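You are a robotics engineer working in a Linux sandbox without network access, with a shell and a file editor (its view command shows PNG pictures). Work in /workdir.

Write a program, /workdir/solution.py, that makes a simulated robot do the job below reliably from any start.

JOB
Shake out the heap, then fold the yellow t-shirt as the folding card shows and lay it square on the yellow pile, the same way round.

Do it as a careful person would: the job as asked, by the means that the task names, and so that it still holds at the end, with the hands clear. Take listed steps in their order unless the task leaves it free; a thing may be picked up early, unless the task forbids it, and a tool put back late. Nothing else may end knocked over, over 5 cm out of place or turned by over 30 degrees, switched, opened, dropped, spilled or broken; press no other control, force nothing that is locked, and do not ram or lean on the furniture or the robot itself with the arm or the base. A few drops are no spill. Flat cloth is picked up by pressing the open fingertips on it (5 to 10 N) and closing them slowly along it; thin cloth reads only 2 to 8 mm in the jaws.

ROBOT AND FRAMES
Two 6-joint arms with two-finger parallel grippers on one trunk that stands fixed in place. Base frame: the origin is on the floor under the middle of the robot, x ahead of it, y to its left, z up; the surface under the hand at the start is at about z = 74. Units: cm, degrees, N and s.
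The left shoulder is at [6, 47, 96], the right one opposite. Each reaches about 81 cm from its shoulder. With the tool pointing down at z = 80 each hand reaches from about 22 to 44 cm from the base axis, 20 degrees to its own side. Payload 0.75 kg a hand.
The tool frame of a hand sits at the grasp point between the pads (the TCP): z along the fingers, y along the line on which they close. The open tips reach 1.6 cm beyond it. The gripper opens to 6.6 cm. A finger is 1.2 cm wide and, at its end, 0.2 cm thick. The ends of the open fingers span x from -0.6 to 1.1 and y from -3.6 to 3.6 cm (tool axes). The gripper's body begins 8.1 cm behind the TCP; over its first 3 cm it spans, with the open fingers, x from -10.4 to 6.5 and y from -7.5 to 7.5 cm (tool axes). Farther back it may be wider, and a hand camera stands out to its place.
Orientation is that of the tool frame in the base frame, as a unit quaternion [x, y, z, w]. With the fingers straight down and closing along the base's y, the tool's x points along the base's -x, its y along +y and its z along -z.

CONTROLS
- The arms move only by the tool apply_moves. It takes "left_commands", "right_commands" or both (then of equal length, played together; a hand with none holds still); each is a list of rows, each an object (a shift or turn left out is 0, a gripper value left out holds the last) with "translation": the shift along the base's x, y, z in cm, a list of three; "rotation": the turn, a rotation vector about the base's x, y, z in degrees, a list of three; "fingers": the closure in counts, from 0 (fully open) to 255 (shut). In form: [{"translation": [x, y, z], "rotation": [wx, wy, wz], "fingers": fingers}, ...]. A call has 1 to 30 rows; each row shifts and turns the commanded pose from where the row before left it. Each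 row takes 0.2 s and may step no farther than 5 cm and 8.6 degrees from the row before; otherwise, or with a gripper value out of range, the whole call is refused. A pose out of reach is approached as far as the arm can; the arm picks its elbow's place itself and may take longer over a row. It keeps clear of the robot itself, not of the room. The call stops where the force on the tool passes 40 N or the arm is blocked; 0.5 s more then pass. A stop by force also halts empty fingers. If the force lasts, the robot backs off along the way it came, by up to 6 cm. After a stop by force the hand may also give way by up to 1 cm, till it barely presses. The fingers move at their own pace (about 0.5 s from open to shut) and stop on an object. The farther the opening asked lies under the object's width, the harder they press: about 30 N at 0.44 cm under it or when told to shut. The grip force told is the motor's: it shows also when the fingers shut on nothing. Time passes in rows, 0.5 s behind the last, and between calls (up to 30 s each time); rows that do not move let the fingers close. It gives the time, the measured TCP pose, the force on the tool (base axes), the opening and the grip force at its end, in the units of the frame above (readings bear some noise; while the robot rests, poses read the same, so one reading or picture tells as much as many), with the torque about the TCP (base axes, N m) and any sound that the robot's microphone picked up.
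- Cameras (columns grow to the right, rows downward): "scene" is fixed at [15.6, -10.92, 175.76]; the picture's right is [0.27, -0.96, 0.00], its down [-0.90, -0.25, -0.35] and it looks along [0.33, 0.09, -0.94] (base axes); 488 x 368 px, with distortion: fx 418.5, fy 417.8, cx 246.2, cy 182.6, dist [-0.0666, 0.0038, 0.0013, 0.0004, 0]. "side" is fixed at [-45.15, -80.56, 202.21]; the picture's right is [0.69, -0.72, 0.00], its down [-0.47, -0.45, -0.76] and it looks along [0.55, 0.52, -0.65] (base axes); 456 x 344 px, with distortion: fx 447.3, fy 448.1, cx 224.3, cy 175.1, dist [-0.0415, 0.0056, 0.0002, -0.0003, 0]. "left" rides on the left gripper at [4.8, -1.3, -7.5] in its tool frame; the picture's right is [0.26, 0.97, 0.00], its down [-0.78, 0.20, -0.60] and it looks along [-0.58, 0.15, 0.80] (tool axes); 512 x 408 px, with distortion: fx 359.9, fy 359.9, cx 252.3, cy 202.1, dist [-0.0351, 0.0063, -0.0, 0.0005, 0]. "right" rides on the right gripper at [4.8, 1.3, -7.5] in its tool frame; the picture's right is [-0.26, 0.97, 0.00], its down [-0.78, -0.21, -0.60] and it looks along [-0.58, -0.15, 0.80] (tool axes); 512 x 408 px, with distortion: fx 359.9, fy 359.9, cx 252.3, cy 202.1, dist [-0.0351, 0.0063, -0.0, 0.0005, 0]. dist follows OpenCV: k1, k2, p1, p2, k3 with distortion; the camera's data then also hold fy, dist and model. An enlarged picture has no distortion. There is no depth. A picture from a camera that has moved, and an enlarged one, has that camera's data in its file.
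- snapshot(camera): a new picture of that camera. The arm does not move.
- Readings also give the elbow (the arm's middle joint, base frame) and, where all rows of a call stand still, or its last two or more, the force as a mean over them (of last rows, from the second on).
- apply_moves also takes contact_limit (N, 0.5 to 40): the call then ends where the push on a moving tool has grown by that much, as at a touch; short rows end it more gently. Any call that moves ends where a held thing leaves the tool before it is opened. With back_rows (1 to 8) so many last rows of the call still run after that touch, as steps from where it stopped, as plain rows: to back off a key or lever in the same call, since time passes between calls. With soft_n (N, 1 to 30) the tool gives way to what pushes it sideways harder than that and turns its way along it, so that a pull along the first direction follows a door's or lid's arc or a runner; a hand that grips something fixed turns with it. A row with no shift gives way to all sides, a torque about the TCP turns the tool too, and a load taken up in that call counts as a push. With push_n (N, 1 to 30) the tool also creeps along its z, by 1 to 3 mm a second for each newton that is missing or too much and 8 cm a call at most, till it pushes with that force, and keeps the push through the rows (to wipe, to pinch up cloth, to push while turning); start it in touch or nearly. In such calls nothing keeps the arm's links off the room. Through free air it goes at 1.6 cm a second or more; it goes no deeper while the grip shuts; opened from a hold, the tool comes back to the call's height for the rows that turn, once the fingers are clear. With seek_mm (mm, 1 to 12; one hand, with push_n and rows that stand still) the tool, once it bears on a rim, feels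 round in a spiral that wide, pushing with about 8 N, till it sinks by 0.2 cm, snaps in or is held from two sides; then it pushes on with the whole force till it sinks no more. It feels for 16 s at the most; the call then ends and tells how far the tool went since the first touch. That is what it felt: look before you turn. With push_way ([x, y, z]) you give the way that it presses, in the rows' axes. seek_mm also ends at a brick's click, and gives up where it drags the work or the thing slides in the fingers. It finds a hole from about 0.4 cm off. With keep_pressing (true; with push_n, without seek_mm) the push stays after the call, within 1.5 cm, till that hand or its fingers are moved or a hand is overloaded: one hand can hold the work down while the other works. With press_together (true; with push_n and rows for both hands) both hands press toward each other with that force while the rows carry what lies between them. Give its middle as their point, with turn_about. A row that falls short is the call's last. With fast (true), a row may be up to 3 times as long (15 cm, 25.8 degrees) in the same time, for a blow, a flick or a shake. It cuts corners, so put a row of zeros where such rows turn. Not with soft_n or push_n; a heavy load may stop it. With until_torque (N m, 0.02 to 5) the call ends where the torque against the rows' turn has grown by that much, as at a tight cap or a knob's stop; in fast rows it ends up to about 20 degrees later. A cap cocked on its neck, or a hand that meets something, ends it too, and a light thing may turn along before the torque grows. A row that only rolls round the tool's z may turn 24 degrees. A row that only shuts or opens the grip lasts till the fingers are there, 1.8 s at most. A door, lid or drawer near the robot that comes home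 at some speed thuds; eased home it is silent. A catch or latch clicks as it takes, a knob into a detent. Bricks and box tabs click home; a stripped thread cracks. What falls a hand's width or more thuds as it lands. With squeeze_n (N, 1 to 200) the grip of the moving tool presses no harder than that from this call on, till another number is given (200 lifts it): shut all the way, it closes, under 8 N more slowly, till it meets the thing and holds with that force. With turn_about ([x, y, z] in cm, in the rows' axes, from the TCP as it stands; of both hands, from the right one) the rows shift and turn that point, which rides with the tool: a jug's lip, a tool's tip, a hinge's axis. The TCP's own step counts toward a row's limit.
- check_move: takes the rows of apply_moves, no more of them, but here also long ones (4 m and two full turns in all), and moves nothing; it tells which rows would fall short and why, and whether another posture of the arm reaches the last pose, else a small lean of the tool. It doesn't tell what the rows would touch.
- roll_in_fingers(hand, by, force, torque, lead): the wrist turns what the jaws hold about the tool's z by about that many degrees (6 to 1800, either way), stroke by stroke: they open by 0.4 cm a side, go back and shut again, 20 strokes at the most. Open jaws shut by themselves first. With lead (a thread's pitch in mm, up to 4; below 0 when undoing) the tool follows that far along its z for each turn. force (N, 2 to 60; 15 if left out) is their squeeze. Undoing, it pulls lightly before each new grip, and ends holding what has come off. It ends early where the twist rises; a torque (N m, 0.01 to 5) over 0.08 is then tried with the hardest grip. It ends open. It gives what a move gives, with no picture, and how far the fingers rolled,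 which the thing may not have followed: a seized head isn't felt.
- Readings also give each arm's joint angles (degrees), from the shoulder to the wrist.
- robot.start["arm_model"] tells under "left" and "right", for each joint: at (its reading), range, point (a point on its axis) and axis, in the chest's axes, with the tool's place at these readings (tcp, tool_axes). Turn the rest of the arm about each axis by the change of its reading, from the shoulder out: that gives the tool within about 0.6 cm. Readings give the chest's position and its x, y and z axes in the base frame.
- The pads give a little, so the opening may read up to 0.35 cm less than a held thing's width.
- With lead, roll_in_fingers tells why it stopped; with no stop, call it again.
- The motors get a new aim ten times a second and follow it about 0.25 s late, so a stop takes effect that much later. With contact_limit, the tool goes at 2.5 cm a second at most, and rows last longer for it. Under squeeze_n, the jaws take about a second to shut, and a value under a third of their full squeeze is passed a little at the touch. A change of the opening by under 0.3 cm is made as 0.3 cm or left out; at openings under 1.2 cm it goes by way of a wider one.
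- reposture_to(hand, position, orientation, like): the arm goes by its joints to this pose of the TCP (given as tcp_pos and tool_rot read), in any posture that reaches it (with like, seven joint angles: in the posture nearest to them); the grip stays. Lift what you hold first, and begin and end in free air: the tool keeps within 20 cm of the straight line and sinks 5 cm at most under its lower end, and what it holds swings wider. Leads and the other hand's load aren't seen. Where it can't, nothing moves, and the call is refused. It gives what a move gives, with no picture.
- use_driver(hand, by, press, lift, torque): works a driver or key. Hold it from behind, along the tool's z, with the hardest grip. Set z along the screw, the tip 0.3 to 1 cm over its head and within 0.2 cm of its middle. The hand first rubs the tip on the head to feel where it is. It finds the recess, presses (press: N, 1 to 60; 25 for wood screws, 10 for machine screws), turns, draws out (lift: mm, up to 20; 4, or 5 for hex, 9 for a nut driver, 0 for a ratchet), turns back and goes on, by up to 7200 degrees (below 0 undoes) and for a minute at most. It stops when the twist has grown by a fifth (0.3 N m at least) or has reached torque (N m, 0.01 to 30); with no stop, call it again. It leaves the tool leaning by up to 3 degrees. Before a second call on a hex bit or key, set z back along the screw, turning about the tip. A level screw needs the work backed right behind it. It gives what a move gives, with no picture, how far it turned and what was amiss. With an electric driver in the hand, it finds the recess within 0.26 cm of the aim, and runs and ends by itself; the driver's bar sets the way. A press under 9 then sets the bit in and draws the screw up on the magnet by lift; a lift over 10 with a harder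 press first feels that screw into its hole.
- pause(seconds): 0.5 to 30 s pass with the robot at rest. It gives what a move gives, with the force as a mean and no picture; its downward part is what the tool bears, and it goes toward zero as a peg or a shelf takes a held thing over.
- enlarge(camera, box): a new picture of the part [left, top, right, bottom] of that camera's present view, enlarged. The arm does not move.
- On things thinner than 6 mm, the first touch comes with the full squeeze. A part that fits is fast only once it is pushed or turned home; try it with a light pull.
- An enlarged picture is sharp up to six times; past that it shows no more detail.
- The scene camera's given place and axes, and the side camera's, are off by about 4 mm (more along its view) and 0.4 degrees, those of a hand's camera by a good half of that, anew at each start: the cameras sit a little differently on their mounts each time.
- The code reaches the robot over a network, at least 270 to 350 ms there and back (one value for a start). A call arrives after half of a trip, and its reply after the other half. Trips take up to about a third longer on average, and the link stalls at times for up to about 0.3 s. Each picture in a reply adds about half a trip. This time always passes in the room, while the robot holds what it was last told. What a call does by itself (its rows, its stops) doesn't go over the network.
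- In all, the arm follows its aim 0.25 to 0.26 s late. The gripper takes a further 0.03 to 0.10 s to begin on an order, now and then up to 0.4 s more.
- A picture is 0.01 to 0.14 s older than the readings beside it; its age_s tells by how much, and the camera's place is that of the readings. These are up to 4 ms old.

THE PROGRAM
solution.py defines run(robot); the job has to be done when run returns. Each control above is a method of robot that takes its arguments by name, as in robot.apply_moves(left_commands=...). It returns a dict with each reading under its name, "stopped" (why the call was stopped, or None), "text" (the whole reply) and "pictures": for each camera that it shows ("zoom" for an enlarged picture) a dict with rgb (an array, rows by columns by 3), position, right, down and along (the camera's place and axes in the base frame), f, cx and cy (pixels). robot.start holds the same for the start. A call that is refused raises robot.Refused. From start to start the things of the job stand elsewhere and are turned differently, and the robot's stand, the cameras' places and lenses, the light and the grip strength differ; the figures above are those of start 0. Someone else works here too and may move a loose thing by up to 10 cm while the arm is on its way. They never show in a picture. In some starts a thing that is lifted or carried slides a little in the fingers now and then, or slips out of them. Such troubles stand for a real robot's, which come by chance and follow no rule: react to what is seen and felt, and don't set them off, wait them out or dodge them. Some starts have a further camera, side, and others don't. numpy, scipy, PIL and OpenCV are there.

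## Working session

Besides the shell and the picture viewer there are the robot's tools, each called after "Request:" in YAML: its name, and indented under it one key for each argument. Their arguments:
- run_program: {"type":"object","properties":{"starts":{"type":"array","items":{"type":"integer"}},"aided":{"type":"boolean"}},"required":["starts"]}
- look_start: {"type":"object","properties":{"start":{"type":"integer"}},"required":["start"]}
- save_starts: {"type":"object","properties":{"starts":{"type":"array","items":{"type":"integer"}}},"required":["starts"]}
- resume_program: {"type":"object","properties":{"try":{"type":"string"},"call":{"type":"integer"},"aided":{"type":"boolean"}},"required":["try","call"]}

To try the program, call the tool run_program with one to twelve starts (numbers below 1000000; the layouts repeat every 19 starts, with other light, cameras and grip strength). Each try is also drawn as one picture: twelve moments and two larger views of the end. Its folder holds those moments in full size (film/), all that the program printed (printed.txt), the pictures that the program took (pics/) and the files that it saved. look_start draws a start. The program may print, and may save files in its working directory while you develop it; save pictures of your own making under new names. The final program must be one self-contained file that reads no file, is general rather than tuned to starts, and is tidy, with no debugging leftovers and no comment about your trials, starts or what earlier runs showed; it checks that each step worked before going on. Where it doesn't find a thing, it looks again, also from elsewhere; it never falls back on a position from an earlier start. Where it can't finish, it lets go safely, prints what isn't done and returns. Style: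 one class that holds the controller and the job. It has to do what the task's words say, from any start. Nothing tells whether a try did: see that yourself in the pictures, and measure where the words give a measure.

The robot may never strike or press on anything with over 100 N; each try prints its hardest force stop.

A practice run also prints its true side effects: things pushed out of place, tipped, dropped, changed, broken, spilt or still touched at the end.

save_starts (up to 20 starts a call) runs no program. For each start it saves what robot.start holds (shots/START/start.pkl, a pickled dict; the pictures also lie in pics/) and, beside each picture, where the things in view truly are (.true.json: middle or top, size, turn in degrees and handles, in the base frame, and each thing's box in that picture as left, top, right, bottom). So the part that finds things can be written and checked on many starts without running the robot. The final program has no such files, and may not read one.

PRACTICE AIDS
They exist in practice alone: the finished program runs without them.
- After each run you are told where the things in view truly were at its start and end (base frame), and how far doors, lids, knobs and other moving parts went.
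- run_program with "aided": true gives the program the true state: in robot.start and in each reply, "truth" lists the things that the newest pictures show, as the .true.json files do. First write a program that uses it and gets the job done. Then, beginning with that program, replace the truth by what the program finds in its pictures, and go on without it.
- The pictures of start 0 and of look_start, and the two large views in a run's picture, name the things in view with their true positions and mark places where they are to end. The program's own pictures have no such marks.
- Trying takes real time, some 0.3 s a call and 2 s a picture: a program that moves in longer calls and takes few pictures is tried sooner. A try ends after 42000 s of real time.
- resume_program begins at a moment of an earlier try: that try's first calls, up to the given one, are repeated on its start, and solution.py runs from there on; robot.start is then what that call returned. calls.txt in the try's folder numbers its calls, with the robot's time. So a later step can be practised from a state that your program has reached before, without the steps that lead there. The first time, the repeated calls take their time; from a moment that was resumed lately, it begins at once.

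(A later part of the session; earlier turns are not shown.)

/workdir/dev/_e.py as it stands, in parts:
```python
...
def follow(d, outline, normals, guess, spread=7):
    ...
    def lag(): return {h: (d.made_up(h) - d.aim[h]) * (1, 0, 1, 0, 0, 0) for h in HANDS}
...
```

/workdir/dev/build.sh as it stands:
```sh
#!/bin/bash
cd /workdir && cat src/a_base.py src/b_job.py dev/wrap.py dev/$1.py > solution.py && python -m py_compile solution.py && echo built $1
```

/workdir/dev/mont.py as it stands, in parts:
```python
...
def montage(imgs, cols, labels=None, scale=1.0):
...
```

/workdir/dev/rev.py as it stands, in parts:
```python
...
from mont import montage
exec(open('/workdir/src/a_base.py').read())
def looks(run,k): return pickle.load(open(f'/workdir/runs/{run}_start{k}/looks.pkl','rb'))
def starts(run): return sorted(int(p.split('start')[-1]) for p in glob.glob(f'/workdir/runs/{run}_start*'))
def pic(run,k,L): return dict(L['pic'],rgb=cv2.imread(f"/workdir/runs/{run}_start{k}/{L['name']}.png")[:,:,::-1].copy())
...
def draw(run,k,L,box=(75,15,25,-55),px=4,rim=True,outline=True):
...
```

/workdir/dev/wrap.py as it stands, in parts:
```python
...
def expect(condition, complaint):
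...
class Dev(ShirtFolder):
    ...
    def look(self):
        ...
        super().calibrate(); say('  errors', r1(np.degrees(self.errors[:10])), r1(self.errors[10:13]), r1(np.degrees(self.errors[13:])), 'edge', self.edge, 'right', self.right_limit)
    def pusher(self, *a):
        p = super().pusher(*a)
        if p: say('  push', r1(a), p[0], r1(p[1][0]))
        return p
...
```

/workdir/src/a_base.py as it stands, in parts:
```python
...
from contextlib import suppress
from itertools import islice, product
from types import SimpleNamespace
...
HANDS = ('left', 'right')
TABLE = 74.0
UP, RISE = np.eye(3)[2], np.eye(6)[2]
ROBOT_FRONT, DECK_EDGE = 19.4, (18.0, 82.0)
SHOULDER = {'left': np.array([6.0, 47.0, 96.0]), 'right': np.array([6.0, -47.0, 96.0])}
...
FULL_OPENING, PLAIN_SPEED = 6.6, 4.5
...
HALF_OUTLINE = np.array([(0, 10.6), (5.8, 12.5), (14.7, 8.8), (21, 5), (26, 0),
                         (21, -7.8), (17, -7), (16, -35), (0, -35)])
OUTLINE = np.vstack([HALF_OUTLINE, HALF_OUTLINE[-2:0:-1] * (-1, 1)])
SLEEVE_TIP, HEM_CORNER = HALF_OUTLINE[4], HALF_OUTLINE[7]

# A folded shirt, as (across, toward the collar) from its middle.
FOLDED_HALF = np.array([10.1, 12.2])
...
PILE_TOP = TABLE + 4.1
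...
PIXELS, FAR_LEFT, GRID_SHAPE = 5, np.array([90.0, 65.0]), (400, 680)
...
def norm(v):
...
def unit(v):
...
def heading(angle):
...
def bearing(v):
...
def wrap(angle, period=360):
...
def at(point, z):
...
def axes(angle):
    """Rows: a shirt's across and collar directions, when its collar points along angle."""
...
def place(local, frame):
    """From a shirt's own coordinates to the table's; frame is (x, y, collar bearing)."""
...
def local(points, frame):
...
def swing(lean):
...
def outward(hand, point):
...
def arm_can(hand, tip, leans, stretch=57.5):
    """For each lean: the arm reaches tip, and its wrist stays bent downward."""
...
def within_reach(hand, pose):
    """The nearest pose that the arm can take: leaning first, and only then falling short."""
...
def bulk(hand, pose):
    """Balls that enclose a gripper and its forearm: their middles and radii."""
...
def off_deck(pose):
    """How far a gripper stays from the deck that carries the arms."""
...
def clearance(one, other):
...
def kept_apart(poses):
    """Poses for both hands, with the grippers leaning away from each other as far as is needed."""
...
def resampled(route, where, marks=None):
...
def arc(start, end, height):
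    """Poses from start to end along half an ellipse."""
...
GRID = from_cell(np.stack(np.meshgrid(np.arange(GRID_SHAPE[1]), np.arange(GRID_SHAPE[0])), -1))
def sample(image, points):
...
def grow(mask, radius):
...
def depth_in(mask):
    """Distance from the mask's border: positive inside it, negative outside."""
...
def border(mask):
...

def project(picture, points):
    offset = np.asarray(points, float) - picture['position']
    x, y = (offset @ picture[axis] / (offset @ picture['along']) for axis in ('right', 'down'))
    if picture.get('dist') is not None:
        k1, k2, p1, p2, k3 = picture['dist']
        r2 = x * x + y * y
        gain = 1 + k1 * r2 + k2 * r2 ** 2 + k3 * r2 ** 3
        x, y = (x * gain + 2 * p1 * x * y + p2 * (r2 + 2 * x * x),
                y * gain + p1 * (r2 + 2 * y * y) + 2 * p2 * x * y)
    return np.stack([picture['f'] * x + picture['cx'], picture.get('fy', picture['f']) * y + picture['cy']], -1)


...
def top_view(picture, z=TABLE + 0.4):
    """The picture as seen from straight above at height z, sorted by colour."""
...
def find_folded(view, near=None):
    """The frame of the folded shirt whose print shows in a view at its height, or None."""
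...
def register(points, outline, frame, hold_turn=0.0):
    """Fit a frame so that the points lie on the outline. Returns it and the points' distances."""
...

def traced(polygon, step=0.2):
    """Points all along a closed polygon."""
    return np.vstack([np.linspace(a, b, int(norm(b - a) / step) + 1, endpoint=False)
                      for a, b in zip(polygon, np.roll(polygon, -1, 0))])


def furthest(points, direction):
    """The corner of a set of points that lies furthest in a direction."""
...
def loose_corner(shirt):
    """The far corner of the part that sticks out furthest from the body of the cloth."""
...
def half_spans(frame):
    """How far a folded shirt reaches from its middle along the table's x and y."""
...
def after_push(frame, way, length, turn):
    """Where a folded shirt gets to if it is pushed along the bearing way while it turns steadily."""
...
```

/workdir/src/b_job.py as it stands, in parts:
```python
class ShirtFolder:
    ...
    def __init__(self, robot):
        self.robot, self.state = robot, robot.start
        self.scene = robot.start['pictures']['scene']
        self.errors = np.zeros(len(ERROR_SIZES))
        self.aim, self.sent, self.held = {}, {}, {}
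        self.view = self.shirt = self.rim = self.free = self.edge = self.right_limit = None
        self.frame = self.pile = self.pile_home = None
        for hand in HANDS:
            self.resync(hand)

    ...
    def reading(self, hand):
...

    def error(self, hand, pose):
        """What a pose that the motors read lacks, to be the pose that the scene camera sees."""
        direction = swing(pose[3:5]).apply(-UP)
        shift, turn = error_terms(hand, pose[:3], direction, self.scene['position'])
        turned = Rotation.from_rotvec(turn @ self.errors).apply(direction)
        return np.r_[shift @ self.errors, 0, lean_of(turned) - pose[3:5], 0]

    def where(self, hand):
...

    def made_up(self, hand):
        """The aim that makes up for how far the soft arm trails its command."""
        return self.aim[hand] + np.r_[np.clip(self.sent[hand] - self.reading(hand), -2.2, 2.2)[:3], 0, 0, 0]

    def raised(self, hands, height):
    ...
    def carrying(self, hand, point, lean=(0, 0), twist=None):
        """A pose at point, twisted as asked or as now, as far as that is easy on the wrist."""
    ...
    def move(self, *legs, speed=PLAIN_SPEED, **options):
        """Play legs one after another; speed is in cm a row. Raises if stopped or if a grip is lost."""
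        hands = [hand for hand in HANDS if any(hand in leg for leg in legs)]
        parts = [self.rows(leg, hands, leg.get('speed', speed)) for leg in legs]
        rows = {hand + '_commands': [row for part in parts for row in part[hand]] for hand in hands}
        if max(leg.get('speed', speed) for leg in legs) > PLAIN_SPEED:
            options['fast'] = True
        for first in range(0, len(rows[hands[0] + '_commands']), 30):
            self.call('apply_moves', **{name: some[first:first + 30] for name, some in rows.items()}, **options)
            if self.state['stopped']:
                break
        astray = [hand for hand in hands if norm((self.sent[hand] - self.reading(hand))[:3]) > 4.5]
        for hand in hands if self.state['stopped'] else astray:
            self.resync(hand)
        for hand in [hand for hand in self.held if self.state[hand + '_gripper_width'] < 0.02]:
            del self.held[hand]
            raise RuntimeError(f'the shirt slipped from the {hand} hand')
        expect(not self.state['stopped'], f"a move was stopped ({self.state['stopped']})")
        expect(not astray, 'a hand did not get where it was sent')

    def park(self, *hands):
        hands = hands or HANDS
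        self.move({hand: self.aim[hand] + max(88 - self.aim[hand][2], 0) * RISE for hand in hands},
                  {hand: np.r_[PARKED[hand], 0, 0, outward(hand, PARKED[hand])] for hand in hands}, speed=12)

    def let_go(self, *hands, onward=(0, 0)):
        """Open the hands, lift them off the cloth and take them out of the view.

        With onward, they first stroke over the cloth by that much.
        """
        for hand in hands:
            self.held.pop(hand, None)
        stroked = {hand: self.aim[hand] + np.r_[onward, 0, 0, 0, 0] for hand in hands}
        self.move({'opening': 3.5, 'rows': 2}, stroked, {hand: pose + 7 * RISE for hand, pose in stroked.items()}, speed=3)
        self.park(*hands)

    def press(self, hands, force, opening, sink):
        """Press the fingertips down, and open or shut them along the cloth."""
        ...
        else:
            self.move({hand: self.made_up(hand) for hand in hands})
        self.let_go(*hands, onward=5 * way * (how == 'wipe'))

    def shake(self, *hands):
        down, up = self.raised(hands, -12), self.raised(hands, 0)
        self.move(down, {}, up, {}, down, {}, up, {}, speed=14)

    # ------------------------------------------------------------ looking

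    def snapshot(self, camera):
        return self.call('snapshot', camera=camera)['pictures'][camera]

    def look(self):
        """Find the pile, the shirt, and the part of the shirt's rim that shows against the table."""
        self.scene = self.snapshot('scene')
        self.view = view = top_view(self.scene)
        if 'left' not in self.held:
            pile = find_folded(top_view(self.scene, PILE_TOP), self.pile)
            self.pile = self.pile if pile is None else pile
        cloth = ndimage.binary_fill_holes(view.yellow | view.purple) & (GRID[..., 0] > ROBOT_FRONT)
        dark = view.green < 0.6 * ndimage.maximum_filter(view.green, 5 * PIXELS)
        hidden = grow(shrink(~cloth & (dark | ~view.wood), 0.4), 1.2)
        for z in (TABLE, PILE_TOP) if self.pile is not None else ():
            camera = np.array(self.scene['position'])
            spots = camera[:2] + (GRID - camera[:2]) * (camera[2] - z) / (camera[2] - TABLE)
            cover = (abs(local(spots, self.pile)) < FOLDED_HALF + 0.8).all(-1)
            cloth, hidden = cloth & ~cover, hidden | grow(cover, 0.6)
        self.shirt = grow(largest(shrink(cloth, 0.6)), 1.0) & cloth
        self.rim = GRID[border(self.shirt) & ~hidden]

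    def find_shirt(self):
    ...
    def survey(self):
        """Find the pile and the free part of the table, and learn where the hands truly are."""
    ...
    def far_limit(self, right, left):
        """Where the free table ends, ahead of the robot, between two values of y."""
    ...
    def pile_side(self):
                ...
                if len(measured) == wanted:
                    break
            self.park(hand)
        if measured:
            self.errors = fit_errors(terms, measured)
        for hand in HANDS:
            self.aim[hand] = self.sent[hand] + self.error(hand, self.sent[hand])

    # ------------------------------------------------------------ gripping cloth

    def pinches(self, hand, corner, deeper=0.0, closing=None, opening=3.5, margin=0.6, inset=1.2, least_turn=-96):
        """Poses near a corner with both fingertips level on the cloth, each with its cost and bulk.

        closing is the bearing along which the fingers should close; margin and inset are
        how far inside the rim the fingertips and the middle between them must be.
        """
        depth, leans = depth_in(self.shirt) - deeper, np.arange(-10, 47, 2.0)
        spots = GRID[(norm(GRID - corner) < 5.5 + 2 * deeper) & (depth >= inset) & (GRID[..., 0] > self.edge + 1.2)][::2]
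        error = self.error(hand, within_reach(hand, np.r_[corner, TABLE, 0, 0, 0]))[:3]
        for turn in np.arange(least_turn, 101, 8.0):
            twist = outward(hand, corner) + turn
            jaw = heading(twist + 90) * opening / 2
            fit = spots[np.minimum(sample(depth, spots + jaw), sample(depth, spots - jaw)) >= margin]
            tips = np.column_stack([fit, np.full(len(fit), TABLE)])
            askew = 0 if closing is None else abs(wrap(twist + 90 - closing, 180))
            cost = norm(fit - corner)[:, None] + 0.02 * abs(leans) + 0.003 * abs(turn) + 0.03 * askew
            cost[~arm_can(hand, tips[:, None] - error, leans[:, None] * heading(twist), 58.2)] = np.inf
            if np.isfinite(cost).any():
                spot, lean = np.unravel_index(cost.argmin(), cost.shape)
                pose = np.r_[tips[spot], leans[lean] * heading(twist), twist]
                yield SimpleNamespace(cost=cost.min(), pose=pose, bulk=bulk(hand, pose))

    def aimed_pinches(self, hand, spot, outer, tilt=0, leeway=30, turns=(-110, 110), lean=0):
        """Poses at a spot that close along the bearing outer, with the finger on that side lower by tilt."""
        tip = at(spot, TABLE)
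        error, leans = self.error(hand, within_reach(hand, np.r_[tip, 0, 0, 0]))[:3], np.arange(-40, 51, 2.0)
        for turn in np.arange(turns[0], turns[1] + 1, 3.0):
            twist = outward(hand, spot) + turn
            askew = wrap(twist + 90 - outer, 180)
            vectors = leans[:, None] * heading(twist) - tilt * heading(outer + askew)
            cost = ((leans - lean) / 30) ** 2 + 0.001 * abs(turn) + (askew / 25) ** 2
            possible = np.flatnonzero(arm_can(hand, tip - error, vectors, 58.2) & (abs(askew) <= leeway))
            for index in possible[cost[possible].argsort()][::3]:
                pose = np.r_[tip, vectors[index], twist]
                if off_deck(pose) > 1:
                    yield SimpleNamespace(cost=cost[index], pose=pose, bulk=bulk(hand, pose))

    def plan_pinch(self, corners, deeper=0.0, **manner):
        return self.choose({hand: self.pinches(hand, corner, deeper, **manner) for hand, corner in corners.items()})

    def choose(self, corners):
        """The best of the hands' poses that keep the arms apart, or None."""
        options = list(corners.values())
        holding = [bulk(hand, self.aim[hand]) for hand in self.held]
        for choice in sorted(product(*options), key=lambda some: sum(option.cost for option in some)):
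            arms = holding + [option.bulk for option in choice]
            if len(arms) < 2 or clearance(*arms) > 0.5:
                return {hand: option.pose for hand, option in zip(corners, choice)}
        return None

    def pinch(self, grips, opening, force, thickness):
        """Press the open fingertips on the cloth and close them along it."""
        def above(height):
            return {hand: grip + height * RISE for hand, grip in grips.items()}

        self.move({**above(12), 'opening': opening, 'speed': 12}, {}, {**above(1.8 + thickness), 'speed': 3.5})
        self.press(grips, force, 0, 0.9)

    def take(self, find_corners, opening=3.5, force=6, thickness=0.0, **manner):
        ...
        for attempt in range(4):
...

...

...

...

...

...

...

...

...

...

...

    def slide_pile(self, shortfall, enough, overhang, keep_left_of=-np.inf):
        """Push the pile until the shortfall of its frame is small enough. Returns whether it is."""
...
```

```bash
cd /workdir; cp src/a_base.py dev/a_base_v2.py; cp dev/wrap.py dev/wrap_v2.py; python - <<'E'
import re
s=open('src/a_base.py').read()
s=s.replace("(21, -7.8), (17, -7), (16, -35), (0, -35)])","(21, -7.8), (17, -7), (17, -35), (0, -35)])")
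s=s.replace("SLEEVE_TIP, HEM_CORNER = HALF_OUTLINE[4], HALF_OUTLINE[7]\n","SLEEVE_TIP, HEM_CORNER, MID_SHOULDER = HALF_OUTLINE[4], HALF_OUTLINE[7], np.array([12, 9.9])\n")
s=s.replace('''def project(picture, points):''','''def normals(mask, points):
    """The ways out of a mask at points on its border."""
    down, right = np.gradient(ndimage.gaussian_filter(depth_in(mask), 0.8 * PIXELS))
    return unit(np.stack([sample(down, points), sample(right, points)], -1))


def cloth_in(view):
    return ndimage.binary_fill_holes(view.yellow | grow(view.purple, 0.6) & grow(view.yellow, 6))


def project(picture, points):''')
open('src/a_base.py','w').write(s)

b=open('src/b_job.py').read()
head=b[:b.index("    def let_go(self")]
looking=b[b.index("    # ------------------------------------------------------------ looking"):b.index("    # ------------------------------------------------------------ gripping cloth")]
pusher=b[b.index("    def pusher(self"):b.index("    def slide_pile(self")]
head=head.replace("self.aim, self.sent, self.held = {}, {}, {}","self.aim, self.sent, self.held = {}, {}, set()")
head=head.replace("        self.frame = self.pile = self.pile_home = None\n","        self.frame = self.pile = self.pile_home = None\n        self.pile_top = PILE_TOP\n")
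head=head.replace("""        for hand in [hand for hand in self.held if self.state[hand + '_gripper_width'] < 0.02]:
            del self.held[hand]
            raise RuntimeError(f'the shirt slipped from the {hand} hand')
""","""        emptied = {hand for hand in self.held if self.width(hand) < 0.02}
        self.held -= emptied
        expect(not emptied, 'the shirt slipped from the fingers')
""")
head=head.replace('''    def error(self, hand, pose):''','''    def width(self, hand):
        return self.state[hand + '_gripper_width']

    def error(self, hand, pose):''')
head=head.replace('''    def made_up(self, hand):
        """The aim that makes up for how far the soft arm trails its command."""
        return self.aim[hand] + np.r_[np.clip(self.sent[hand] - self.reading(hand), -2.2, 2.2)[:3], 0, 0, 0]
''','''    def lag(self, hand):
        """How far the soft arm trails its command."""
        return np.r_[np.clip(self.sent[hand] - self.reading(hand), -2.2, 2.2)[:3], 0, 0, 0]

    def gap(self):
        return norm((self.where('left') - self.where('right'))[:3])
''')
head=head.replace('''    def park(self, *hands):''','''    def follow(self, stages, **options):
        """Take both hands through a list of poses for the two."""
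        self.move({hand: [poses[hand] for poses in stages] for hand in HANDS}, **options)

    def park(self, *hands):''')
head+='''    def press(self, force, down, *legs):
        """Press the fingertips down from the given poses, and keep them pressed through the legs."""
        self.move(down, {'rows': 4}, *legs, push_n=force, push_way=[0, 0, -1], squeeze_n=60)
        for hand in down:
            self.sent[hand][2] = self.aim[hand][2] = self.reading(hand)[2] - 0.6

    def let_go(self, *hands):
        """Open the hands, draw them back along their fingers and take them out of the view."""
        self.held -= set(hands)
        back = {hand: self.aim[hand] + np.r_[swing(self.aim[hand][3:5]).apply(5.5 * UP), 0, 0, 0] for hand in hands}
        self.move({'opening': 3.2, 'rows': 2}, back, {hand: pose + 4 * RISE for hand, pose in back.items()}, speed=3)
        self.park(*hands)

    def smooth_and_let_go(self):
        """Open the fingers along the table, which undoes their pinch, and take the hands away."""
        self.held.clear()
        self.press(3, {hand: self.aim[hand] + self.lag(hand) - 0.5 * RISE for hand in HANDS}, {'opening': 4.5})
        self.let_go(*HANDS)

    def shake(self, *hands):
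        down, up = self.raised(hands, -12), self.raised(hands, 0)
        self.move(down, {}, up, {}, down, {}, up, {}, speed=14)

'''
looking=looking.replace("pile = find_folded(top_view(self.scene, PILE_TOP), self.pile)","pile = find_folded(top_view(self.scene, self.pile_top), self.pile)")
looking=looking.replace("cloth = ndimage.binary_fill_holes(view.yellow | view.purple) & (GRID[..., 0] > ROBOT_FRONT)","cloth = cloth_in(view) & (GRID[..., 0] > ROBOT_FRONT)")
looking=looking.replace("for z in (TABLE, PILE_TOP) if","for z in (TABLE, self.pile_top) if")

rest='''    # ------------------------------------------------------------ gripping cloth

    def grip(self, hand, cost, pose, opening, sweep=(0, 0)):
        return SimpleNamespace(cost=cost, pose=pose, bulk=bulk(hand, pose), opening=opening, sweep=np.r_[sweep, 0, 0, 0, 0])

    def corner_grips(self, hand, corner, deeper=0.0, opening=3.5):
        """Pinches near a corner, with both fingertips level on the cloth."""
        depth, leans = depth_in(self.shirt) - deeper, np.arange(-10, 47, 2.0)
        spots = GRID[(norm(GRID - corner) < 5.5 + 2 * deeper) & (depth >= 1.2) & (GRID[..., 0] > self.edge + 1.2)][::2]
        error = self.error(hand, within_reach(hand, np.r_[corner, TABLE, 0, 0, 0]))[:3]
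        for turn in np.arange(-96, 101, 8.0):
            twist = outward(hand, corner) + turn
            jaw = heading(twist + 90) * opening / 2
            fit = spots[np.minimum(sample(depth, spots + jaw), sample(depth, spots - jaw)) >= 0.6]
            tips = np.column_stack([fit, np.full(len(fit), TABLE)])
            cost = norm(fit - corner)[:, None] + 0.02 * abs(leans) + 0.003 * abs(turn)
            cost[~arm_can(hand, tips[:, None] - error, leans[:, None] * heading(twist), 58.2)] = np.inf
            if np.isfinite(cost).any():
                spot, lean = np.unravel_index(cost.argmin(), cost.shape)
                pose = np.r_[tips[spot], leans[lean] * heading(twist), twist]
                if off_deck(pose) > 1:
                    yield self.grip(hand, cost.min(), pose, opening)

    def edge_grips(self, hand, spot, outer, opening, tilt, leeway=30, most_turn=115, sweeps=True):
        """Pinches in which one finger stays on a spot, while the other comes from the bearing outer.

        That one is lower by tilt, runs along the table and sweeps the cloth's edge up against the first.
        """
        tip, leans = at(spot, TABLE), np.arange(-26, 47, 2.0)
        true_tip = tip - self.error(hand, within_reach(hand, np.r_[tip, 0, 0, 0]))[:3]
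        for turn in np.arange(-most_turn, most_turn + 1, 3.0):
            twist = outward(hand, spot) + turn
            askew = wrap(twist + 90 - outer, 180)
            way = heading(outer + askew)
            vectors = leans[:, None] * heading(twist) - tilt * way
            cost = (leans / 30) ** 2 + 0.001 * abs(turn) + (askew / 25) ** 2
            possible = np.flatnonzero(arm_can(hand, true_tip, vectors, 58.2) & (abs(askew) <= leeway)
                                      & arm_can(hand, true_tip + at(way * opening / 2, 0), vectors, 58.4))
            for index in possible[cost[possible].argsort()][::3]:
                pose = np.r_[tip, vectors[index], twist]
                if min(off_deck(pose), off_deck(pose + np.r_[way * opening / 2, 0, 0, 0, 0])) > 1:
                    yield self.grip(hand, cost[index], pose, opening, way * sweeps)

    def choose(self, options):
        """The best of the free hands' grips that keep the arms apart, or None."""
        hands = [hand for hand in options if hand not in self.held]
        holding = [bulk(hand, self.aim[hand]) for hand in self.held]
        for grips in sorted(product(*(options[hand] for hand in hands)), key=lambda some: sum(grip.cost for grip in some)):
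            arms = holding + [grip.bulk for grip in grips]
            if len(arms) < 2 or clearance(*arms) > 0.5:
                return dict(zip(hands, grips))
        return None

    def pinch(self, grips, force, thickness):
        """Press the open fingertips on the cloth and close them along it."""
        def above(height):
            return {hand: grip.pose + grip.opening / 2 * grip.sweep + height * RISE for hand, grip in grips.items()}

        def stroke(share):
            return {'opening': {hand: max(grip.opening * (1 - share), 1.3) * (share < 1) for hand, grip in grips.items()},
                    **{hand: down[hand] - (min(share + 0.2, 1) * grip.opening / 2 + 0.08 * force) * grip.sweep
                       for hand, grip in grips.items()}}

        self.move({**above(12), 'opening': {hand: grip.opening for hand, grip in grips.items()}, 'speed': 12}, {},
                  {**above(1.8 + thickness), 'speed': 3.5})
        down = {hand: self.aim[hand] + self.lag(hand) - 1.4 * RISE for hand in grips}
        shares = (0.2, 0.45, 0.7, 1) if any(grip.sweep.any() for grip in grips.values()) else ()
        self.press(force, down, *map(stroke, shares), {'opening': 0})

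    def take(self, options, force=7, thickness=0.3, least=0.15):
        """Pinch the cloth till the fingers read the least width; after a miss, look again and reach further in."""
        for deeper in (0, 0.4, 0.8, 1.2):
            grips = self.choose(options(deeper))
            expect(grips, 'a part of the shirt is out of reach')
            self.pinch(grips, force, thickness)
            self.held |= {hand for hand in grips if least < self.width(hand) < 2.2}
            missed = [hand for hand in grips if hand not in self.held]
            if not missed:
                return
            self.let_go(*missed)
            self.find_shirt()
        raise RuntimeError('the fingers did not catch the cloth')

    def take_corner(self, hand, direction=None):
        """Take the corner that lies furthest in a direction, or else the one that sticks out most."""
        def options(deeper):
            corner = loose_corner(self.shirt) if direction is None else furthest(GRID[self.shirt], direction)
            return {hand: self.corner_grips(hand, corner, deeper)}

        self.take(options, force=6)

    # ------------------------------------------------------------ shaking out

    def shake_out(self):
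        """Go from corner to corner until the hands hold one side of the shirt, and spread it out by that."""
        self.take_loose_corner()
        for _ in range(3):
            self.hang_and_trail()
            self.take_corner('left', (-0.2, 1))
            self.hang_and_drape()
            span = GRID[self.shirt][:, 1].min(), self.where('left')[1]
            self.take_corner('right', heading(35))
            holds_one_side = self.where('right')[1] > np.average(span, weights=(0.55, 0.45))
            if holds_one_side:
                self.spread_out()
                return
            self.move({'left': self.carrying('left', at(self.aim['left'][:2] + (6, 0), TABLE + 2))})
            self.let_go('left')
        raise RuntimeError('the shirt did not come to lie open')

    def take_loose_corner(self):
        """Take a corner of the heap with the right hand; the left one fetches it if it is too far for that."""
        self.find_shirt()
        corner = loose_corner(self.shirt)
        if any(norm(grip.pose[:2] - corner) < 3.3 for grip in self.corner_grips('right', corner)):
            self.take_corner('right')
            return
        self.take_corner('left')
        self.lay_aside()
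        self.find_shirt()
        self.take_corner('right', (0, 1))

    def lay_aside(self):
        """Lay what is held on the free part of the table, with the held part to the left, and let go."""
        hands, x = sorted(self.held), max(38, self.edge + 12)
        places = {'left': -6, 'right': -24} if len(hands) == 2 else {hands[0]: -14}

        def over(z, onward=0):
            return {hand: self.carrying(hand, (x, places[hand] + onward, z)) for hand in hands}

        self.move({**self.raised(hands, 8), 'speed': 4}, over(115, 19), over(115), over(94),
                  {**over(TABLE + 2, min(self.pile_side() - 5, 3) - max(places.values())), 'speed': 4}, speed=7)
        self.let_go(*hands)

    def hang_and_trail(self):
        """Shake the shirt by one corner, then trail it over the table so that its lowest corner lies free."""
        x, first = max(40, self.edge + 14), min(self.pile_side() - 4, 10)
        last = max(first - 50, self.right_limit + 3)
        self.move({**self.raised(['right'], 8), 'speed': 4}, {'right': self.carrying('right', (41, -15, 142))}, speed=10)
        self.shake('right')
        self.move({'right': self.carrying('right', (x, first, 132)), 'speed': 7}, {},
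                  {'right': self.carrying('right', (x, first, 125))},
                  {'right': self.carrying('right', (x, last, TABLE + 65 - first + last))})
        self.find_shirt()

    def hang_and_drape(self):
        """Shake the shirt by two opposite corners and drape it so that a third lies free."""
        gap = np.clip(self.gap() + 6, 30, 49.5)
        y = min(self.pile_side() - 3, max(8, self.right_limit + 55))

        def both(x, z, slack=0):
            return {'left': self.carrying('left', (x, y, z)), 'right': self.carrying('right', (x, y - gap + slack, z))}

        self.move({**self.raised(['left'], 6), 'speed': 3}, both(44, 100), both(46, 124), speed=8)
        self.shake(*HANDS)
        self.move(both(min(62, self.far_limit(y - gap + 10, y + 5) - 4), 109), both(self.edge + 4, 90),
                  both(self.edge + 3, TABLE + 3, 2))
        self.let_go('right')
        self.find_shirt()

    def hem_place(self):
        """The y of the hem when the flat shirt lies between the things on the table, its collar to the right."""
        return max(self.right_limit + 49.5, min(self.pile_side() - 6, 6))

    def unrolling(self, ends, way, gap, drag, rest, lift=0.0, back=0.0):
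        """The hands' poses while they lay the shirt down along way, with rest still to go to their ends."""
        points = {}
        for hand in HANDS:
            hanging = max(rest + way @ (ends[hand] - ends['right']), 0)
            points[hand] = at(ends[hand] - way * (hanging + drag * min(rest / 22, 1) - back), TABLE + 1.7 + hanging + lift)
        left, right = points['left'], points['right']
        left[0] = min(left[0], 61, self.far_limit(ends['left'][1] - 14, ends['left'][1] + 4) - 3)
        right += max(ROBOT_FRONT + 1.5 - right[0], 0) * np.array([1, 0, 1.5])
        left, right = (within_reach(hand, np.r_[points[hand], 0, 0, 0])[:3] for hand in HANDS)
        right[1] = left[1] - np.sqrt(max(gap ** 2 - (right - left)[0] ** 2 - (right - left)[2] ** 2, 400))
        return {'left': self.carrying('left', left), 'right': self.carrying('right', right)}

    def spread_out(self):
        """Shake the shirt by a sleeve and a hem corner, and unroll it on the table toward the robot."""
        y = self.hem_place()
        in_reach = SHOULDER['right'][0] + np.sqrt(max(72.5 ** 2 - (y - 1 - SHOULDER['right'][1]) ** 2, 0)) - 8.5
        x = max(self.edge + 13, min(40, in_reach, self.far_limit(y - 8, y + 4) - 22))
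        self.frame = np.array([x, y + HEM_CORNER[1], -90.0])
        ends = {'left': place((-13.5, -33), self.frame), 'right': place((-23, 0), self.frame)}
        stage = partial(self.unrolling, ends, heading(175), 32, 6)
        hanging = stage(49, 13, 24)
        hanging['left'] = self.carrying('left', hanging['left'][:3], twist=hanging['left'][5] - 110)
        self.move({**self.raised(HANDS, 5), 'speed': 3}, hanging, speed=7)
        self.shake(*HANDS)
        self.move(stage(49, 5), {'rows': 2}, speed=4)
        self.follow([stage(rest) for rest in np.linspace(49, 0, 25)], speed=4)
        self.let_go(*HANDS)
        self.find_shirt()

    # ------------------------------------------------------------ measuring the shirt in its frame

    def own_cloth(self):
        return local(GRID[self.shirt], self.frame)

    def far_corners(self):
        """The far corner of the hem and the tip of the far sleeve."""
        own = self.own_cloth()
        expect(own[:, 1].min() < -20, 'the shirt does not lie open')
        return furthest(own[own[:, 1] < -15], (1, -1)), furthest(own, (1, 0.1))

    def side_at(self, side, low, high):
        """Where the cloth ends on one side of the middle line, between two places along it."""
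        own = self.own_cloth()
        return side * np.median([(side * own[abs(own[:, 1] - v) < 0.3, 0]).max(initial=0)
                                 for v in np.linspace(low, high, 9)])

    def middle_at(self, low, high):
        return (self.side_at(1, low, high) + self.side_at(-1, low, high)) / 2

    def end_at(self, end, u):
        """Where the cloth ends toward its collar (1) or its hem (-1), so far beside the middle line."""
        own = self.own_cloth()
        return end * (end * own[abs(own[:, 0] - u) < 0.5, 1]).max(initial=0)

    def ends(self):
        places = np.linspace(-7, 7, 15)
        return np.median([self.end_at(-1, u) for u in places]), np.percentile([self.end_at(1, u) for u in places], 85)

    def side_line(self, side):
        """How far from the middle line a folded side runs at the hem and at the sleeve, and how ragged it is."""
        u, v = local(self.rim, self.frame).T
        beside = (side * u > 6) & (v > -31) & (v < 6)
        expect(np.ptp(np.r_[v[beside], -12]) > 10, 'a side of the shirt is not to be seen')
        slope, at_sleeve = siegelslopes(side * u[beside], v[beside])
        ragged = np.percentile(abs(side * u[beside] - at_sleeve - slope * v[beside]), 95)
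        return np.array([at_sleeve - 33 * slope, at_sleeve]), ragged

    # ------------------------------------------------------------ folding

    def lay_face_down(self):
        """Turn the shirt over until it lies flat and face down. Its near side folds in as it comes down."""
        for _ in range(8):
            self.turn_over()
            if self.lies_ready():
                return
        raise RuntimeError('the shirt did not come to lie flat')

    def far_side_spots(self):
        """Points of the rim on the hem and on the far shoulder, on a line along the shirt."""
        (corner, tip), own = self.far_corners(), local(self.rim, self.frame)
        ring = own[abs(norm(own - corner) - 4.4) < 0.3]
        sleeve = self.rim[norm(own - tip) < 19]
        expect(len(ring) and len(sleeve) > 50 and self.shirt.sum() > 750 * PIXELS ** 2, 'the shirt does not lie open')
        frame, misfit = register(sleeve, traced(OUTLINE), np.r_[place(tip - SLEEVE_TIP, self.frame), self.frame[2]])
        shoulder = self.rim[norm(self.rim - place(MID_SHOULDER, frame)).argmin()]
        hem = place(furthest(ring, (-1, -1)), self.frame)
        expect(norm(tip - SLEEVE_TIP) < 14 and abs(frame[2] - self.frame[2]) < 30 and np.median(misfit) < 1.2
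               and 28 < norm(hem - shoulder) < 50, 'the shirt does not lie open')
        return np.array([hem, shoulder])

    def far_side_grips(self, deeper):
        spots = self.far_side_spots()
        ways = unit(normals(self.shirt, spots) + (unit(spots[0] - spots[1]), unit(spots[1] - spots[0])))
        return {hand: self.edge_grips(hand, spot - (inside + deeper) * way, bearing(way), opening + deeper, 5, sweeps=self.SWEEPS)
                for hand, spot, way, inside, opening in zip(HANDS, spots, ways, self.INSIDE, self.OPENINGS)}

    SWEEPS, INSIDE, OPENINGS, TAUT, FLIP_DRAG = True, (2.3, 2.0), (3.8, 3.6), 41.4, 4

    def turn_over(self):
        """Lift the far side by its hem and its shoulder, and unroll the shirt toward the robot.

        The sleeve and the side that hang beyond the hands come to lie on top.
        """
        self.take(self.far_side_grips)
        self.frame = np.array([max(36.3, self.edge + 11.3), self.hem_place() + HEM_CORNER[1], -90.0])
        ends = {'left': place((-7.5, -32.5), self.frame), 'right': place((-7.5, 8), self.frame)}
        gap = np.clip(self.TAUT, self.gap() - 0.3, self.gap() + 4)
        stage = partial(self.unrolling, ends, heading(180), gap, self.FLIP_DRAG)
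        self.move({**self.raised(HANDS, 5), 'speed': 3}, stage(38.5, 4), {'rows': 2}, speed=6)
        self.follow([stage(rest) for rest in np.linspace(38.5, 0, 25)], speed=4)
        self.note('down')
        self.smooth_and_let_go()
        self.find_shirt()

    def lies_ready(self):
        """Whether the shirt lies face down, flat, and with its near side in; if so, fit the frame to it."""
        frame = self.frame
        for _ in range(2):
            u, v = local(self.rim, frame).T
            frame, _ = register(self.rim[(u > -6) & ((u < 15) | (v < -10))], traced(OUTLINE), frame)
        own = local(self.rim, frame)
        misfit = cKDTree(traced(OUTLINE)).query(own[own[:, 0] > -6])[0]
        self.misfit = np.percentile(misfit, [50, 80, 90, 95, 100]), frame
        if ((self.view.purple & self.shirt).sum() > 8 * PIXELS ** 2 or np.percentile(misfit, 92) > self.MISFIT
                or abs(frame[2] - self.frame[2]) > 10):
            return False
        self.frame = frame
        line, ragged = self.side_line(-1)
        return abs(line - FOLDED_HALF[0]).max() < 2 and ragged < 1.3

    MISFIT = 1.6

    def far_corner_grips(self, deeper):
        corner, tip = self.far_corners()
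        side = self.side_at(1, corner[1] + 1, corner[1] + 2)
        spots = (side - 2.2 - deeper, self.end_at(-1, side - 1.5) + 1.8 + deeper / 2), tip - (2.5 + deeper, 0.3)
        return {hand: self.edge_grips(hand, place(spot, self.frame), self.frame[2] + outer, 3.6 + deeper, tilt)
                for hand, spot, outer, tilt in zip(HANDS, spots, (90, 95), (3, 0))}

    def folded_over(self, hand, line, slack, z, lean):
        """A hand's pose mirrored in a line along the shirt, and leaning further as the cloth turns over."""
        pose, across = self.aim[hand], axes(self.frame[2])[0]
        u, v = local(self.where(hand), self.frame)
        return self.carrying(hand, at(place((2 * line - u + slack, v), self.frame), TABLE + z),
                             pose[3:5] + (lean - 2 * pose[3:5] @ across) * across,
                             pose[5] - 2 * wrap(pose[5] - self.frame[2], 180))

    def fold_far_side(self):
        """Fold the far side and its sleeve in; the hands stop short and go the rest by what the camera sees."""
        lines = np.clip(2 * FOLDED_HALF[0] - self.side_line(-1)[0], 8.5, 12)
        self.take(self.far_corner_grips)
        self.move({'left': arc(self.aim['left'], self.folded_over('left', lines[0], 0.5, 2.5, 25), 4),
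                   'right': arc(self.aim['right'], self.folded_over('right', lines[1], 3.5, 4.5, 41), 7)}, speed=3)
        self.find_shirt()
        further = np.clip(1.8 * (self.side_line(1)[0] - lines), -1, (3, 6))[:, None] * axes(self.frame[2])[0]
        self.move({hand: self.aim[hand] - np.r_[shift, 0, 0, 0, 0] for hand, shift in zip(HANDS, further)}, speed=2)
        self.let_go(*HANDS)
        self.find_shirt()
        line, ragged = self.side_line(1)
        expect(abs(line - lines).max() < 2 and ragged < 1.5, 'the far side did not fold along its line')

    def fold_hem(self):
        """Draw the strip by its hem to where both hands reach its collar, and fold the hem up to that."""
        rim = self.rim[local(self.rim, self.frame)[:, 1] > -4]
        collar_end = local(rim, self.frame), normals(self.shirt, rim) @ axes(self.frame[2]).T
        middle, hem_middle = self.middle_at(-2, 7), self.middle_at(-33, -28)
        shoulders = (self.end_at(1, middle - 8.6) + self.end_at(1, middle + 8.6)) / 2
        places = {hand: self.side_at(side, -33, -28) - 2.1 * side for hand, side in zip(HANDS, (1, -1))}
        spots = {hand: np.array([u, self.end_at(-1, u) + 2.6]) for hand, u in places.items()}
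        self.take(lambda deeper: {hand: self.edge_grips(hand, place(spot + (0, deeper), self.frame), self.frame[2] + 180,
                                                        4 + deeper, 7) for hand, spot in spots.items()},
                  thickness=0.8, least=0.25)
        needed = (max(38.3, self.edge + 11.3), -11.5) - place((middle, shoulders), self.frame)
        height = self.draw_strip(needed)
        self.frame = match(self.view, *collar_end, self.frame + np.r_[needed, 0])
        leans = {'left': (0, -10), 'right': (5, 30)}
        path = resampled([(20, min(height, 19)), (14, 17), (8, 13), (3, 8), (0, 4)], np.linspace(0, 1, 9))
        self.follow([kept_apart({hand: self.carrying(hand, at(place((u - hem_middle + middle, shoulders - 4.8 - short),
                                                                   self.frame), TABLE + z), leans[hand])
                                 for hand, u in places.items()}) for short, z in path], speed=3)
        self.let_go(*HANDS)
        self.find_shirt()
        fold, collar = self.ends()
        width = self.side_at(1, fold + 3, collar - 4) - self.side_at(-1, fold + 3, collar - 4)
        expect(abs((width, collar - fold) - 2 * FOLDED_HALF).max() < 2.3, 'the hem did not fold to the right size')

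    def draw_strip(self, needed):
        """Raise the hem and carry it along so that the collar end slides as needed. Returns the hem's height."""
        out = needed[0] + 1.5
        x, y = self.aim['right'][:2] + (out, 0) - SHOULDER['right'][:2]
        along = min(np.sqrt(74.5 ** 2 - x ** 2) - y, needed[1] - 3)
        height = np.clip(14 + (needed[1] - along - 3) / 0.85, 14, 23)
        self.follow([{hand: self.aim[hand] + np.r_[share * np.array([out, along, height]), 0, 0, 0] for hand in HANDS}
                     for share in ((0.5, 0.2, 0.4), (1, 1, 1))], speed=3)
        self.find_shirt()
        return height

    # ------------------------------------------------------------ stacking

''' + pusher + '''    def slide_pile(self, shortfall, enough, overhang=24, keep_left_of=-np.inf):
        """Push the pile until the shortfall of its frame is small enough. Returns whether it is."""
        for _ in range(6):
            if shortfall(self.pile) <= enough:
                return True
            options = []
            for push in product(self.pile[2] + np.arange(0, 360, 90), np.arange(2, 26, 1.5), np.arange(-36, 37, 4)):
                end = after_push(self.pile, *push)
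                low = end[:2] - half_spans(end)
                if low[0] > self.edge - 2.5 and low[1] > keep_left_of and shortfall(end) < shortfall(self.pile) - 0.5:
                    options.append((shortfall(end) + 0.04 * push[1] + 0.015 * abs(push[2]), push))
            plans = ((push, self.pusher(*push, overhang)) for _, push in sorted(options))
            push, plan = next((item for item in plans if item[1]), (None, None))
            if plan is None:
                break
            if self.pile_home is None:
                self.pile_home = self.pile
            hand, poses = plan
            self.move({hand: poses[0] + 14 * RISE, 'opening': FULL_OPENING, 'speed': 10}, {}, {hand: poses[0] + RISE})
            sag = self.lag(hand) * RISE
            self.move({hand: poses[0] + sag}, {hand: [pose + sag for pose in poses[1:-1]], 'speed': 1.3},
                      {hand: poses[-1] + sag})
            self.park(hand)
            self.pile = after_push(self.pile, *push)
            self.look()
        return shortfall(self.pile) <= enough

    def make_room(self):
        """Push the pile aside if it lies where the hem is to be folded."""
        self.slide_pile(lambda pile: max(13.5 - pile[1] + half_spans(pile)[1], 0), 1.5)

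    def fetch_pile(self):
        """Push the pile to where the right hand, too, can lay its corner of the shirt on it."""
        def shortfall(pile):
            beyond = norm(place((-9.2, 6.7), pile) - SHOULDER['right'][:2]) - 72.5
            return max(beyond, 0) + 0.1 * max(abs(wrap(pile[2] - 8)) - 11, 0)

        self.slide_pile(shortfall, 1.2, keep_left_of=GRID[self.shirt][:, 1].max() + 0.7)
        expect(shortfall(self.pile) < 4, 'the pile is out of reach of the right hand')

    def take_collar_end(self):
        """Pinch all layers at the two corners beside the collar. Returns what the packet is like."""
        fold, collar = self.ends()
        middle = self.middle_at(fold + 3, collar - 6) - 0.25
        shoulders = (self.end_at(1, middle - 8) + self.end_at(1, middle + 8)) / 2
        near, far = (self.side_at(side, collar - 9, collar - 3) for side in (-1, 1))
        corners = {'left': (near + 3.3, -38, 11), 'right': (far - 3.2, 45, 8)}
        self.take(lambda deeper: {hand: self.edge_grips(hand, place((u, shoulders - 4.8 - deeper / 2), self.frame),
                                                        self.frame[2] + outer, 6.4, tilt, 12, 66)
                                  for hand, (u, outer, tilt) in corners.items()}, force=10, thickness=2, least=self.WHOLE)
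        frame = np.r_[place((middle, fold), self.frame), self.frame[2]]
        grips = {hand: np.r_[self.where(hand)[:3], self.aim[hand][3:]] for hand in HANDS}
        return SimpleNamespace(frame=frame, grips=grips, length=collar - fold, half_width=(far - near) / 2,
                               hang=np.mean([local(grip, frame)[1] for grip in grips.values()]))

    WHOLE, WIDER, LAND, ONWARD = 0.45, -0.8, 0.1, 0.0

    def holding(self, packet, frame, v, z, hung, pitch=0.0):
        """The hands' poses over a frame that lies on the packet's fold and faces as its collar first did.

        As the packet comes to hang, they draw its top edge straight; with pitch they tip that edge over.
        """
        poses, across, turned = {}, axes(frame[2])[0], frame[2] - packet.frame[2]
        for (hand, grip), inward in zip(packet.grips.items(), (1, -1)):
            lean = grip[3:5] @ axes(packet.frame[2]).T @ axes(frame[2])
            ridge = heading(grip[5] + turned) * np.sign(inward * heading(grip[5] + turned) @ across)
            slant = abs(wrap(grip[5] + 90 - packet.frame[2], 180)) + lean @ ridge
            lying = np.r_[place((local(grip, packet.frame)[0], v), frame), z, lean, grip[5] + turned]
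            tip = place((-inward * (packet.half_width + self.WIDER), v), frame)
            twist = max(frame[2] + 90 + inward * pitch, outward(hand, tip) - 165)
            poses[hand] = lying + hung * (np.r_[tip, z, inward * slant * across, twist] - lying)
        return kept_apart(poses)

    def levelled(self, poses):
        """Poses that make up for the arms' sag, but not for the pull of the cloth between the hands."""
        return {hand: pose + self.lag(hand) * (1, 0, 1, 0, 0, 0) for hand, pose in poses.items()}

    def stack(self):
        """Lift the packet by its collar end, swing it round, and lay it down backward on the pile."""
        packet = self.take_collar_end()
        hang, first = packet.hang, packet.frame
        last = np.r_[place((0, self.LAND - packet.length / 2), self.pile), first[2] + wrap(self.pile[2] + 270 - first[2]) - 90]
        high, lifted = PILE_TOP + hang + 4, np.r_[place((0, hang / 2), first), first[2]]
        rising = [(hang - 1, TABLE + 6, 0), (0.7 * hang, TABLE + 0.75 * hang, 0.15), (hang / 2, TABLE + hang + 2, 0.3),
                  (hang / 2, high, 0.3)]
        self.follow([self.holding(packet, first, *stage) for stage in rising]
                    + [self.holding(packet, lifted + share * (last - lifted), 0, high, 0.3 + 0.7 * share)
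                       for share in np.linspace(0.1, 1, 10)], speed=3.5)
        self.note('hang')
        path = resampled([(0, hang + 1.5), (0.5, hang - 0.5), (0.5 * hang, 0.75 * hang), (0.8 * hang, 0.45 * hang),
                          (hang + self.ONWARD, 4)], np.linspace(0, 1, 9))
        laying = [self.holding(packet, last, -v, PILE_TOP + z, 1, pitch) for (v, z), pitch in zip(path, np.linspace(0, 50, 9))]
        self.follow([self.levelled(self.holding(packet, last, 0, high + 1, 1)), self.holding(packet, last, 0, high - 1.5, 1)],
                    speed=2)
        for stages in (laying[:1], laying[1:5], laying[5:]):
            self.follow([self.levelled(poses) for poses in stages], speed=3)
        self.note('laid')
        self.let_go(*HANDS)
        self.pile_top = PILE_TOP + 2.5

    def note(self, tag):
        pass

    def return_pile(self):
        def out_of_place(pile):
            return norm(pile[:2] - self.pile_home[:2]) + 0.12 * abs(wrap(pile[2] - self.pile_home[2]))

        if self.pile_home is not None:
            if not self.slide_pile(out_of_place, 2.5, -4):
                print('The pile is not quite back in its place.')
            self.pile_home = None

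    # ------------------------------------------------------------ the job

    def give_up_grip(self):
        """Lay down whatever is held, and take the hands away."""
        with suppress(RuntimeError):
            if self.held:
                self.lay_aside()
        self.let_go(*HANDS)

    def run(self):
        self.survey()
        for _ in range(4):
            try:
                self.shake_out()
                self.lay_face_down()
                self.fold_far_side()
                self.make_room()
                self.fold_hem()
                self.fetch_pile()
                self.stack()
                self.return_pile()
                return
            except RuntimeError as trouble:
                print(f'Starting again: {trouble}.')
                self.give_up_grip()
                self.return_pile()
'''
open('src/b_job.py','w').write(head+looking+rest)

s=open('src/a_base.py').read()
s=s.replace("from itertools import","from functools import partial\nfrom itertools import")
s=s.replace('''def traced(polygon''','''def match(view, outline, outward_ways, guess):
    """The frame near a guess in which a view has cloth just inside an outline and table just outside it."""
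    cloth, table = (ndimage.gaussian_filter(mask.astype(np.float32), 1.2) for mask in (view.yellow, view.wood))
    shifts = np.stack(np.meshgrid(np.arange(-3, 3.1, 0.3), np.arange(-7, 7.1, 0.3)), -1).reshape(-1, 2)
    best, best_score = guess, 0.25 * len(outline)
    for turn in np.arange(-8, 8.1, 2):
        frame = guess + (0, 0, turn)
        inside, outside = (place(outline + side * outward_ways, frame) + shifts[:, None] for side in (-0.5, 0.5))
        score = (sample(cloth, inside) * sample(table, outside)).sum(-1)
        if score.max() > best_score:
            best, best_score = frame + np.r_[shifts[score.argmax()], 0], score.max()
    return best


def traced(polygon''')
open('src/a_base.py','w').write(s)
E
cat > tmp/t2.py <<'E'
import sys; sys.path.insert(0,'/workdir/dev')
from rev import *
exec(open('/workdir/src/b_job.py').read())
ims=[];lab=[]
class F(ShirtFolder):
    def __init__(s): s.held=set(); s.pile_top=PILE_TOP; s.errors=np.zeros(16); s.edge=24
    def snapshot(s,c): return s.p
for run in sys.argv[1:]:
  for k in starts(run):
    Ls=looks(run,k)
    for i,L in enumerate(Ls):
        if 'lay_face' in L['name'] and not L['held']:
            f=F(); f.p=pic(run,k,L); f.pile=L['pile']; f.look(); f.frame=L['frame'].copy(); f.frame[2]=-90
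            L=dict(L,grips=[],rim=f.rim); t=''
            try:
                g=f.choose(f.far_side_grips(0))
                if g: L['grips']=[(x.pose+x.opening/2*x.sweep,x.opening) for x in g.values()]; t=f"{norm(g['left'].pose[:2]-g['right'].pose[:2]):.0f}"
                else: t='REACH'
            except RuntimeError as e: t='NO'
            ims.append(draw(run,k,L,px=3.2,outline=False)); lab.append(f"{run} {k} {L['name'][:3]} {t}")
cv2.imwrite('/workdir/tmp/a.png',montage(ims,7,lab,1))
E
python tmp/t2.py 013 012
```

```text
(no output)
```

View /workdir/tmp/a.png

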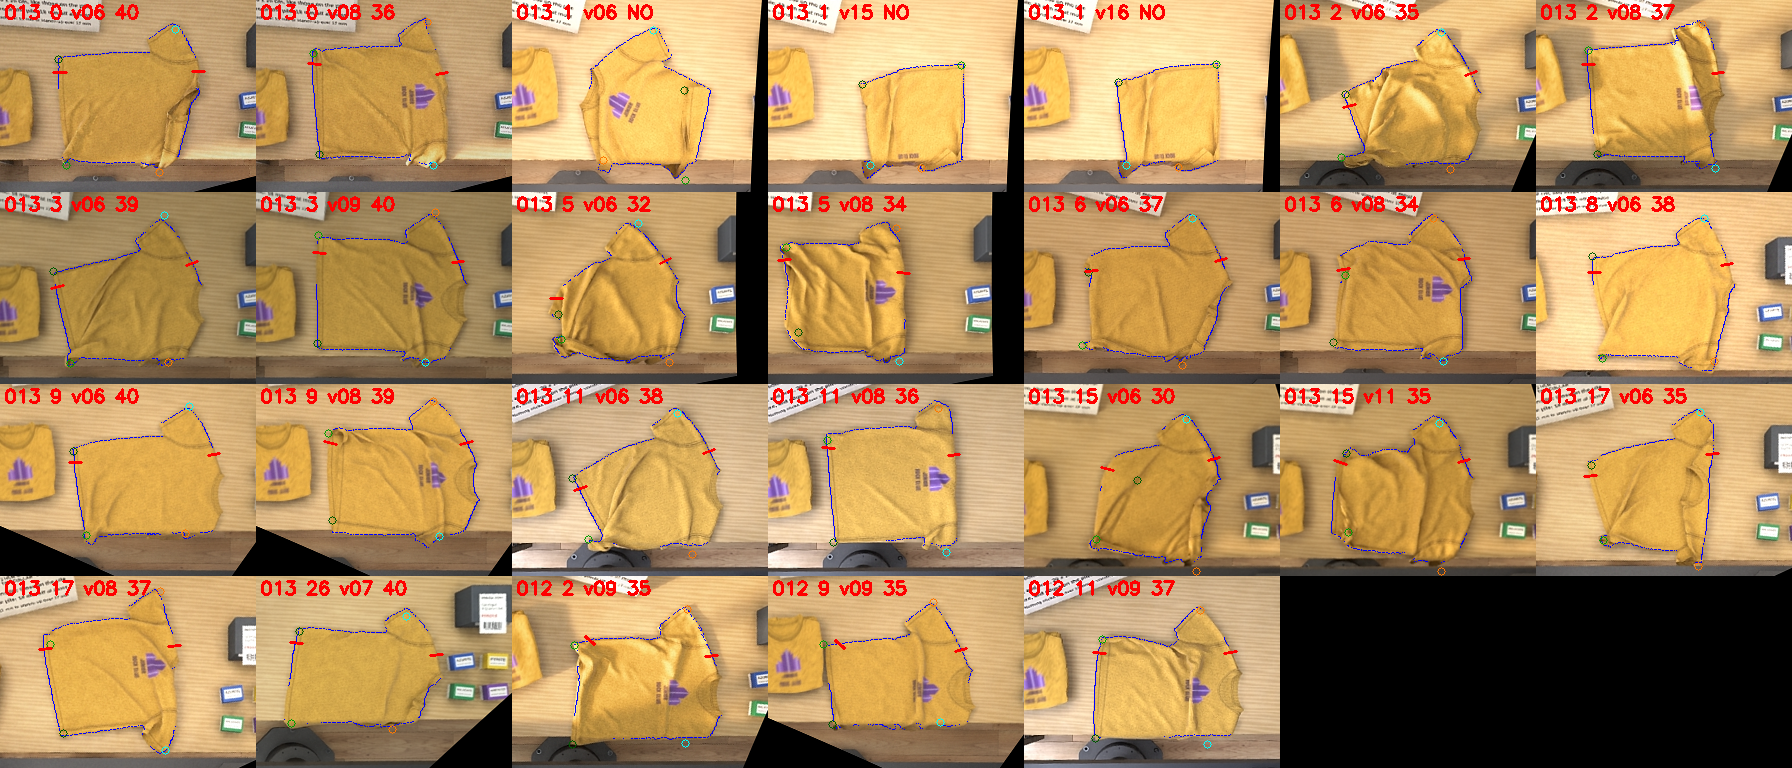

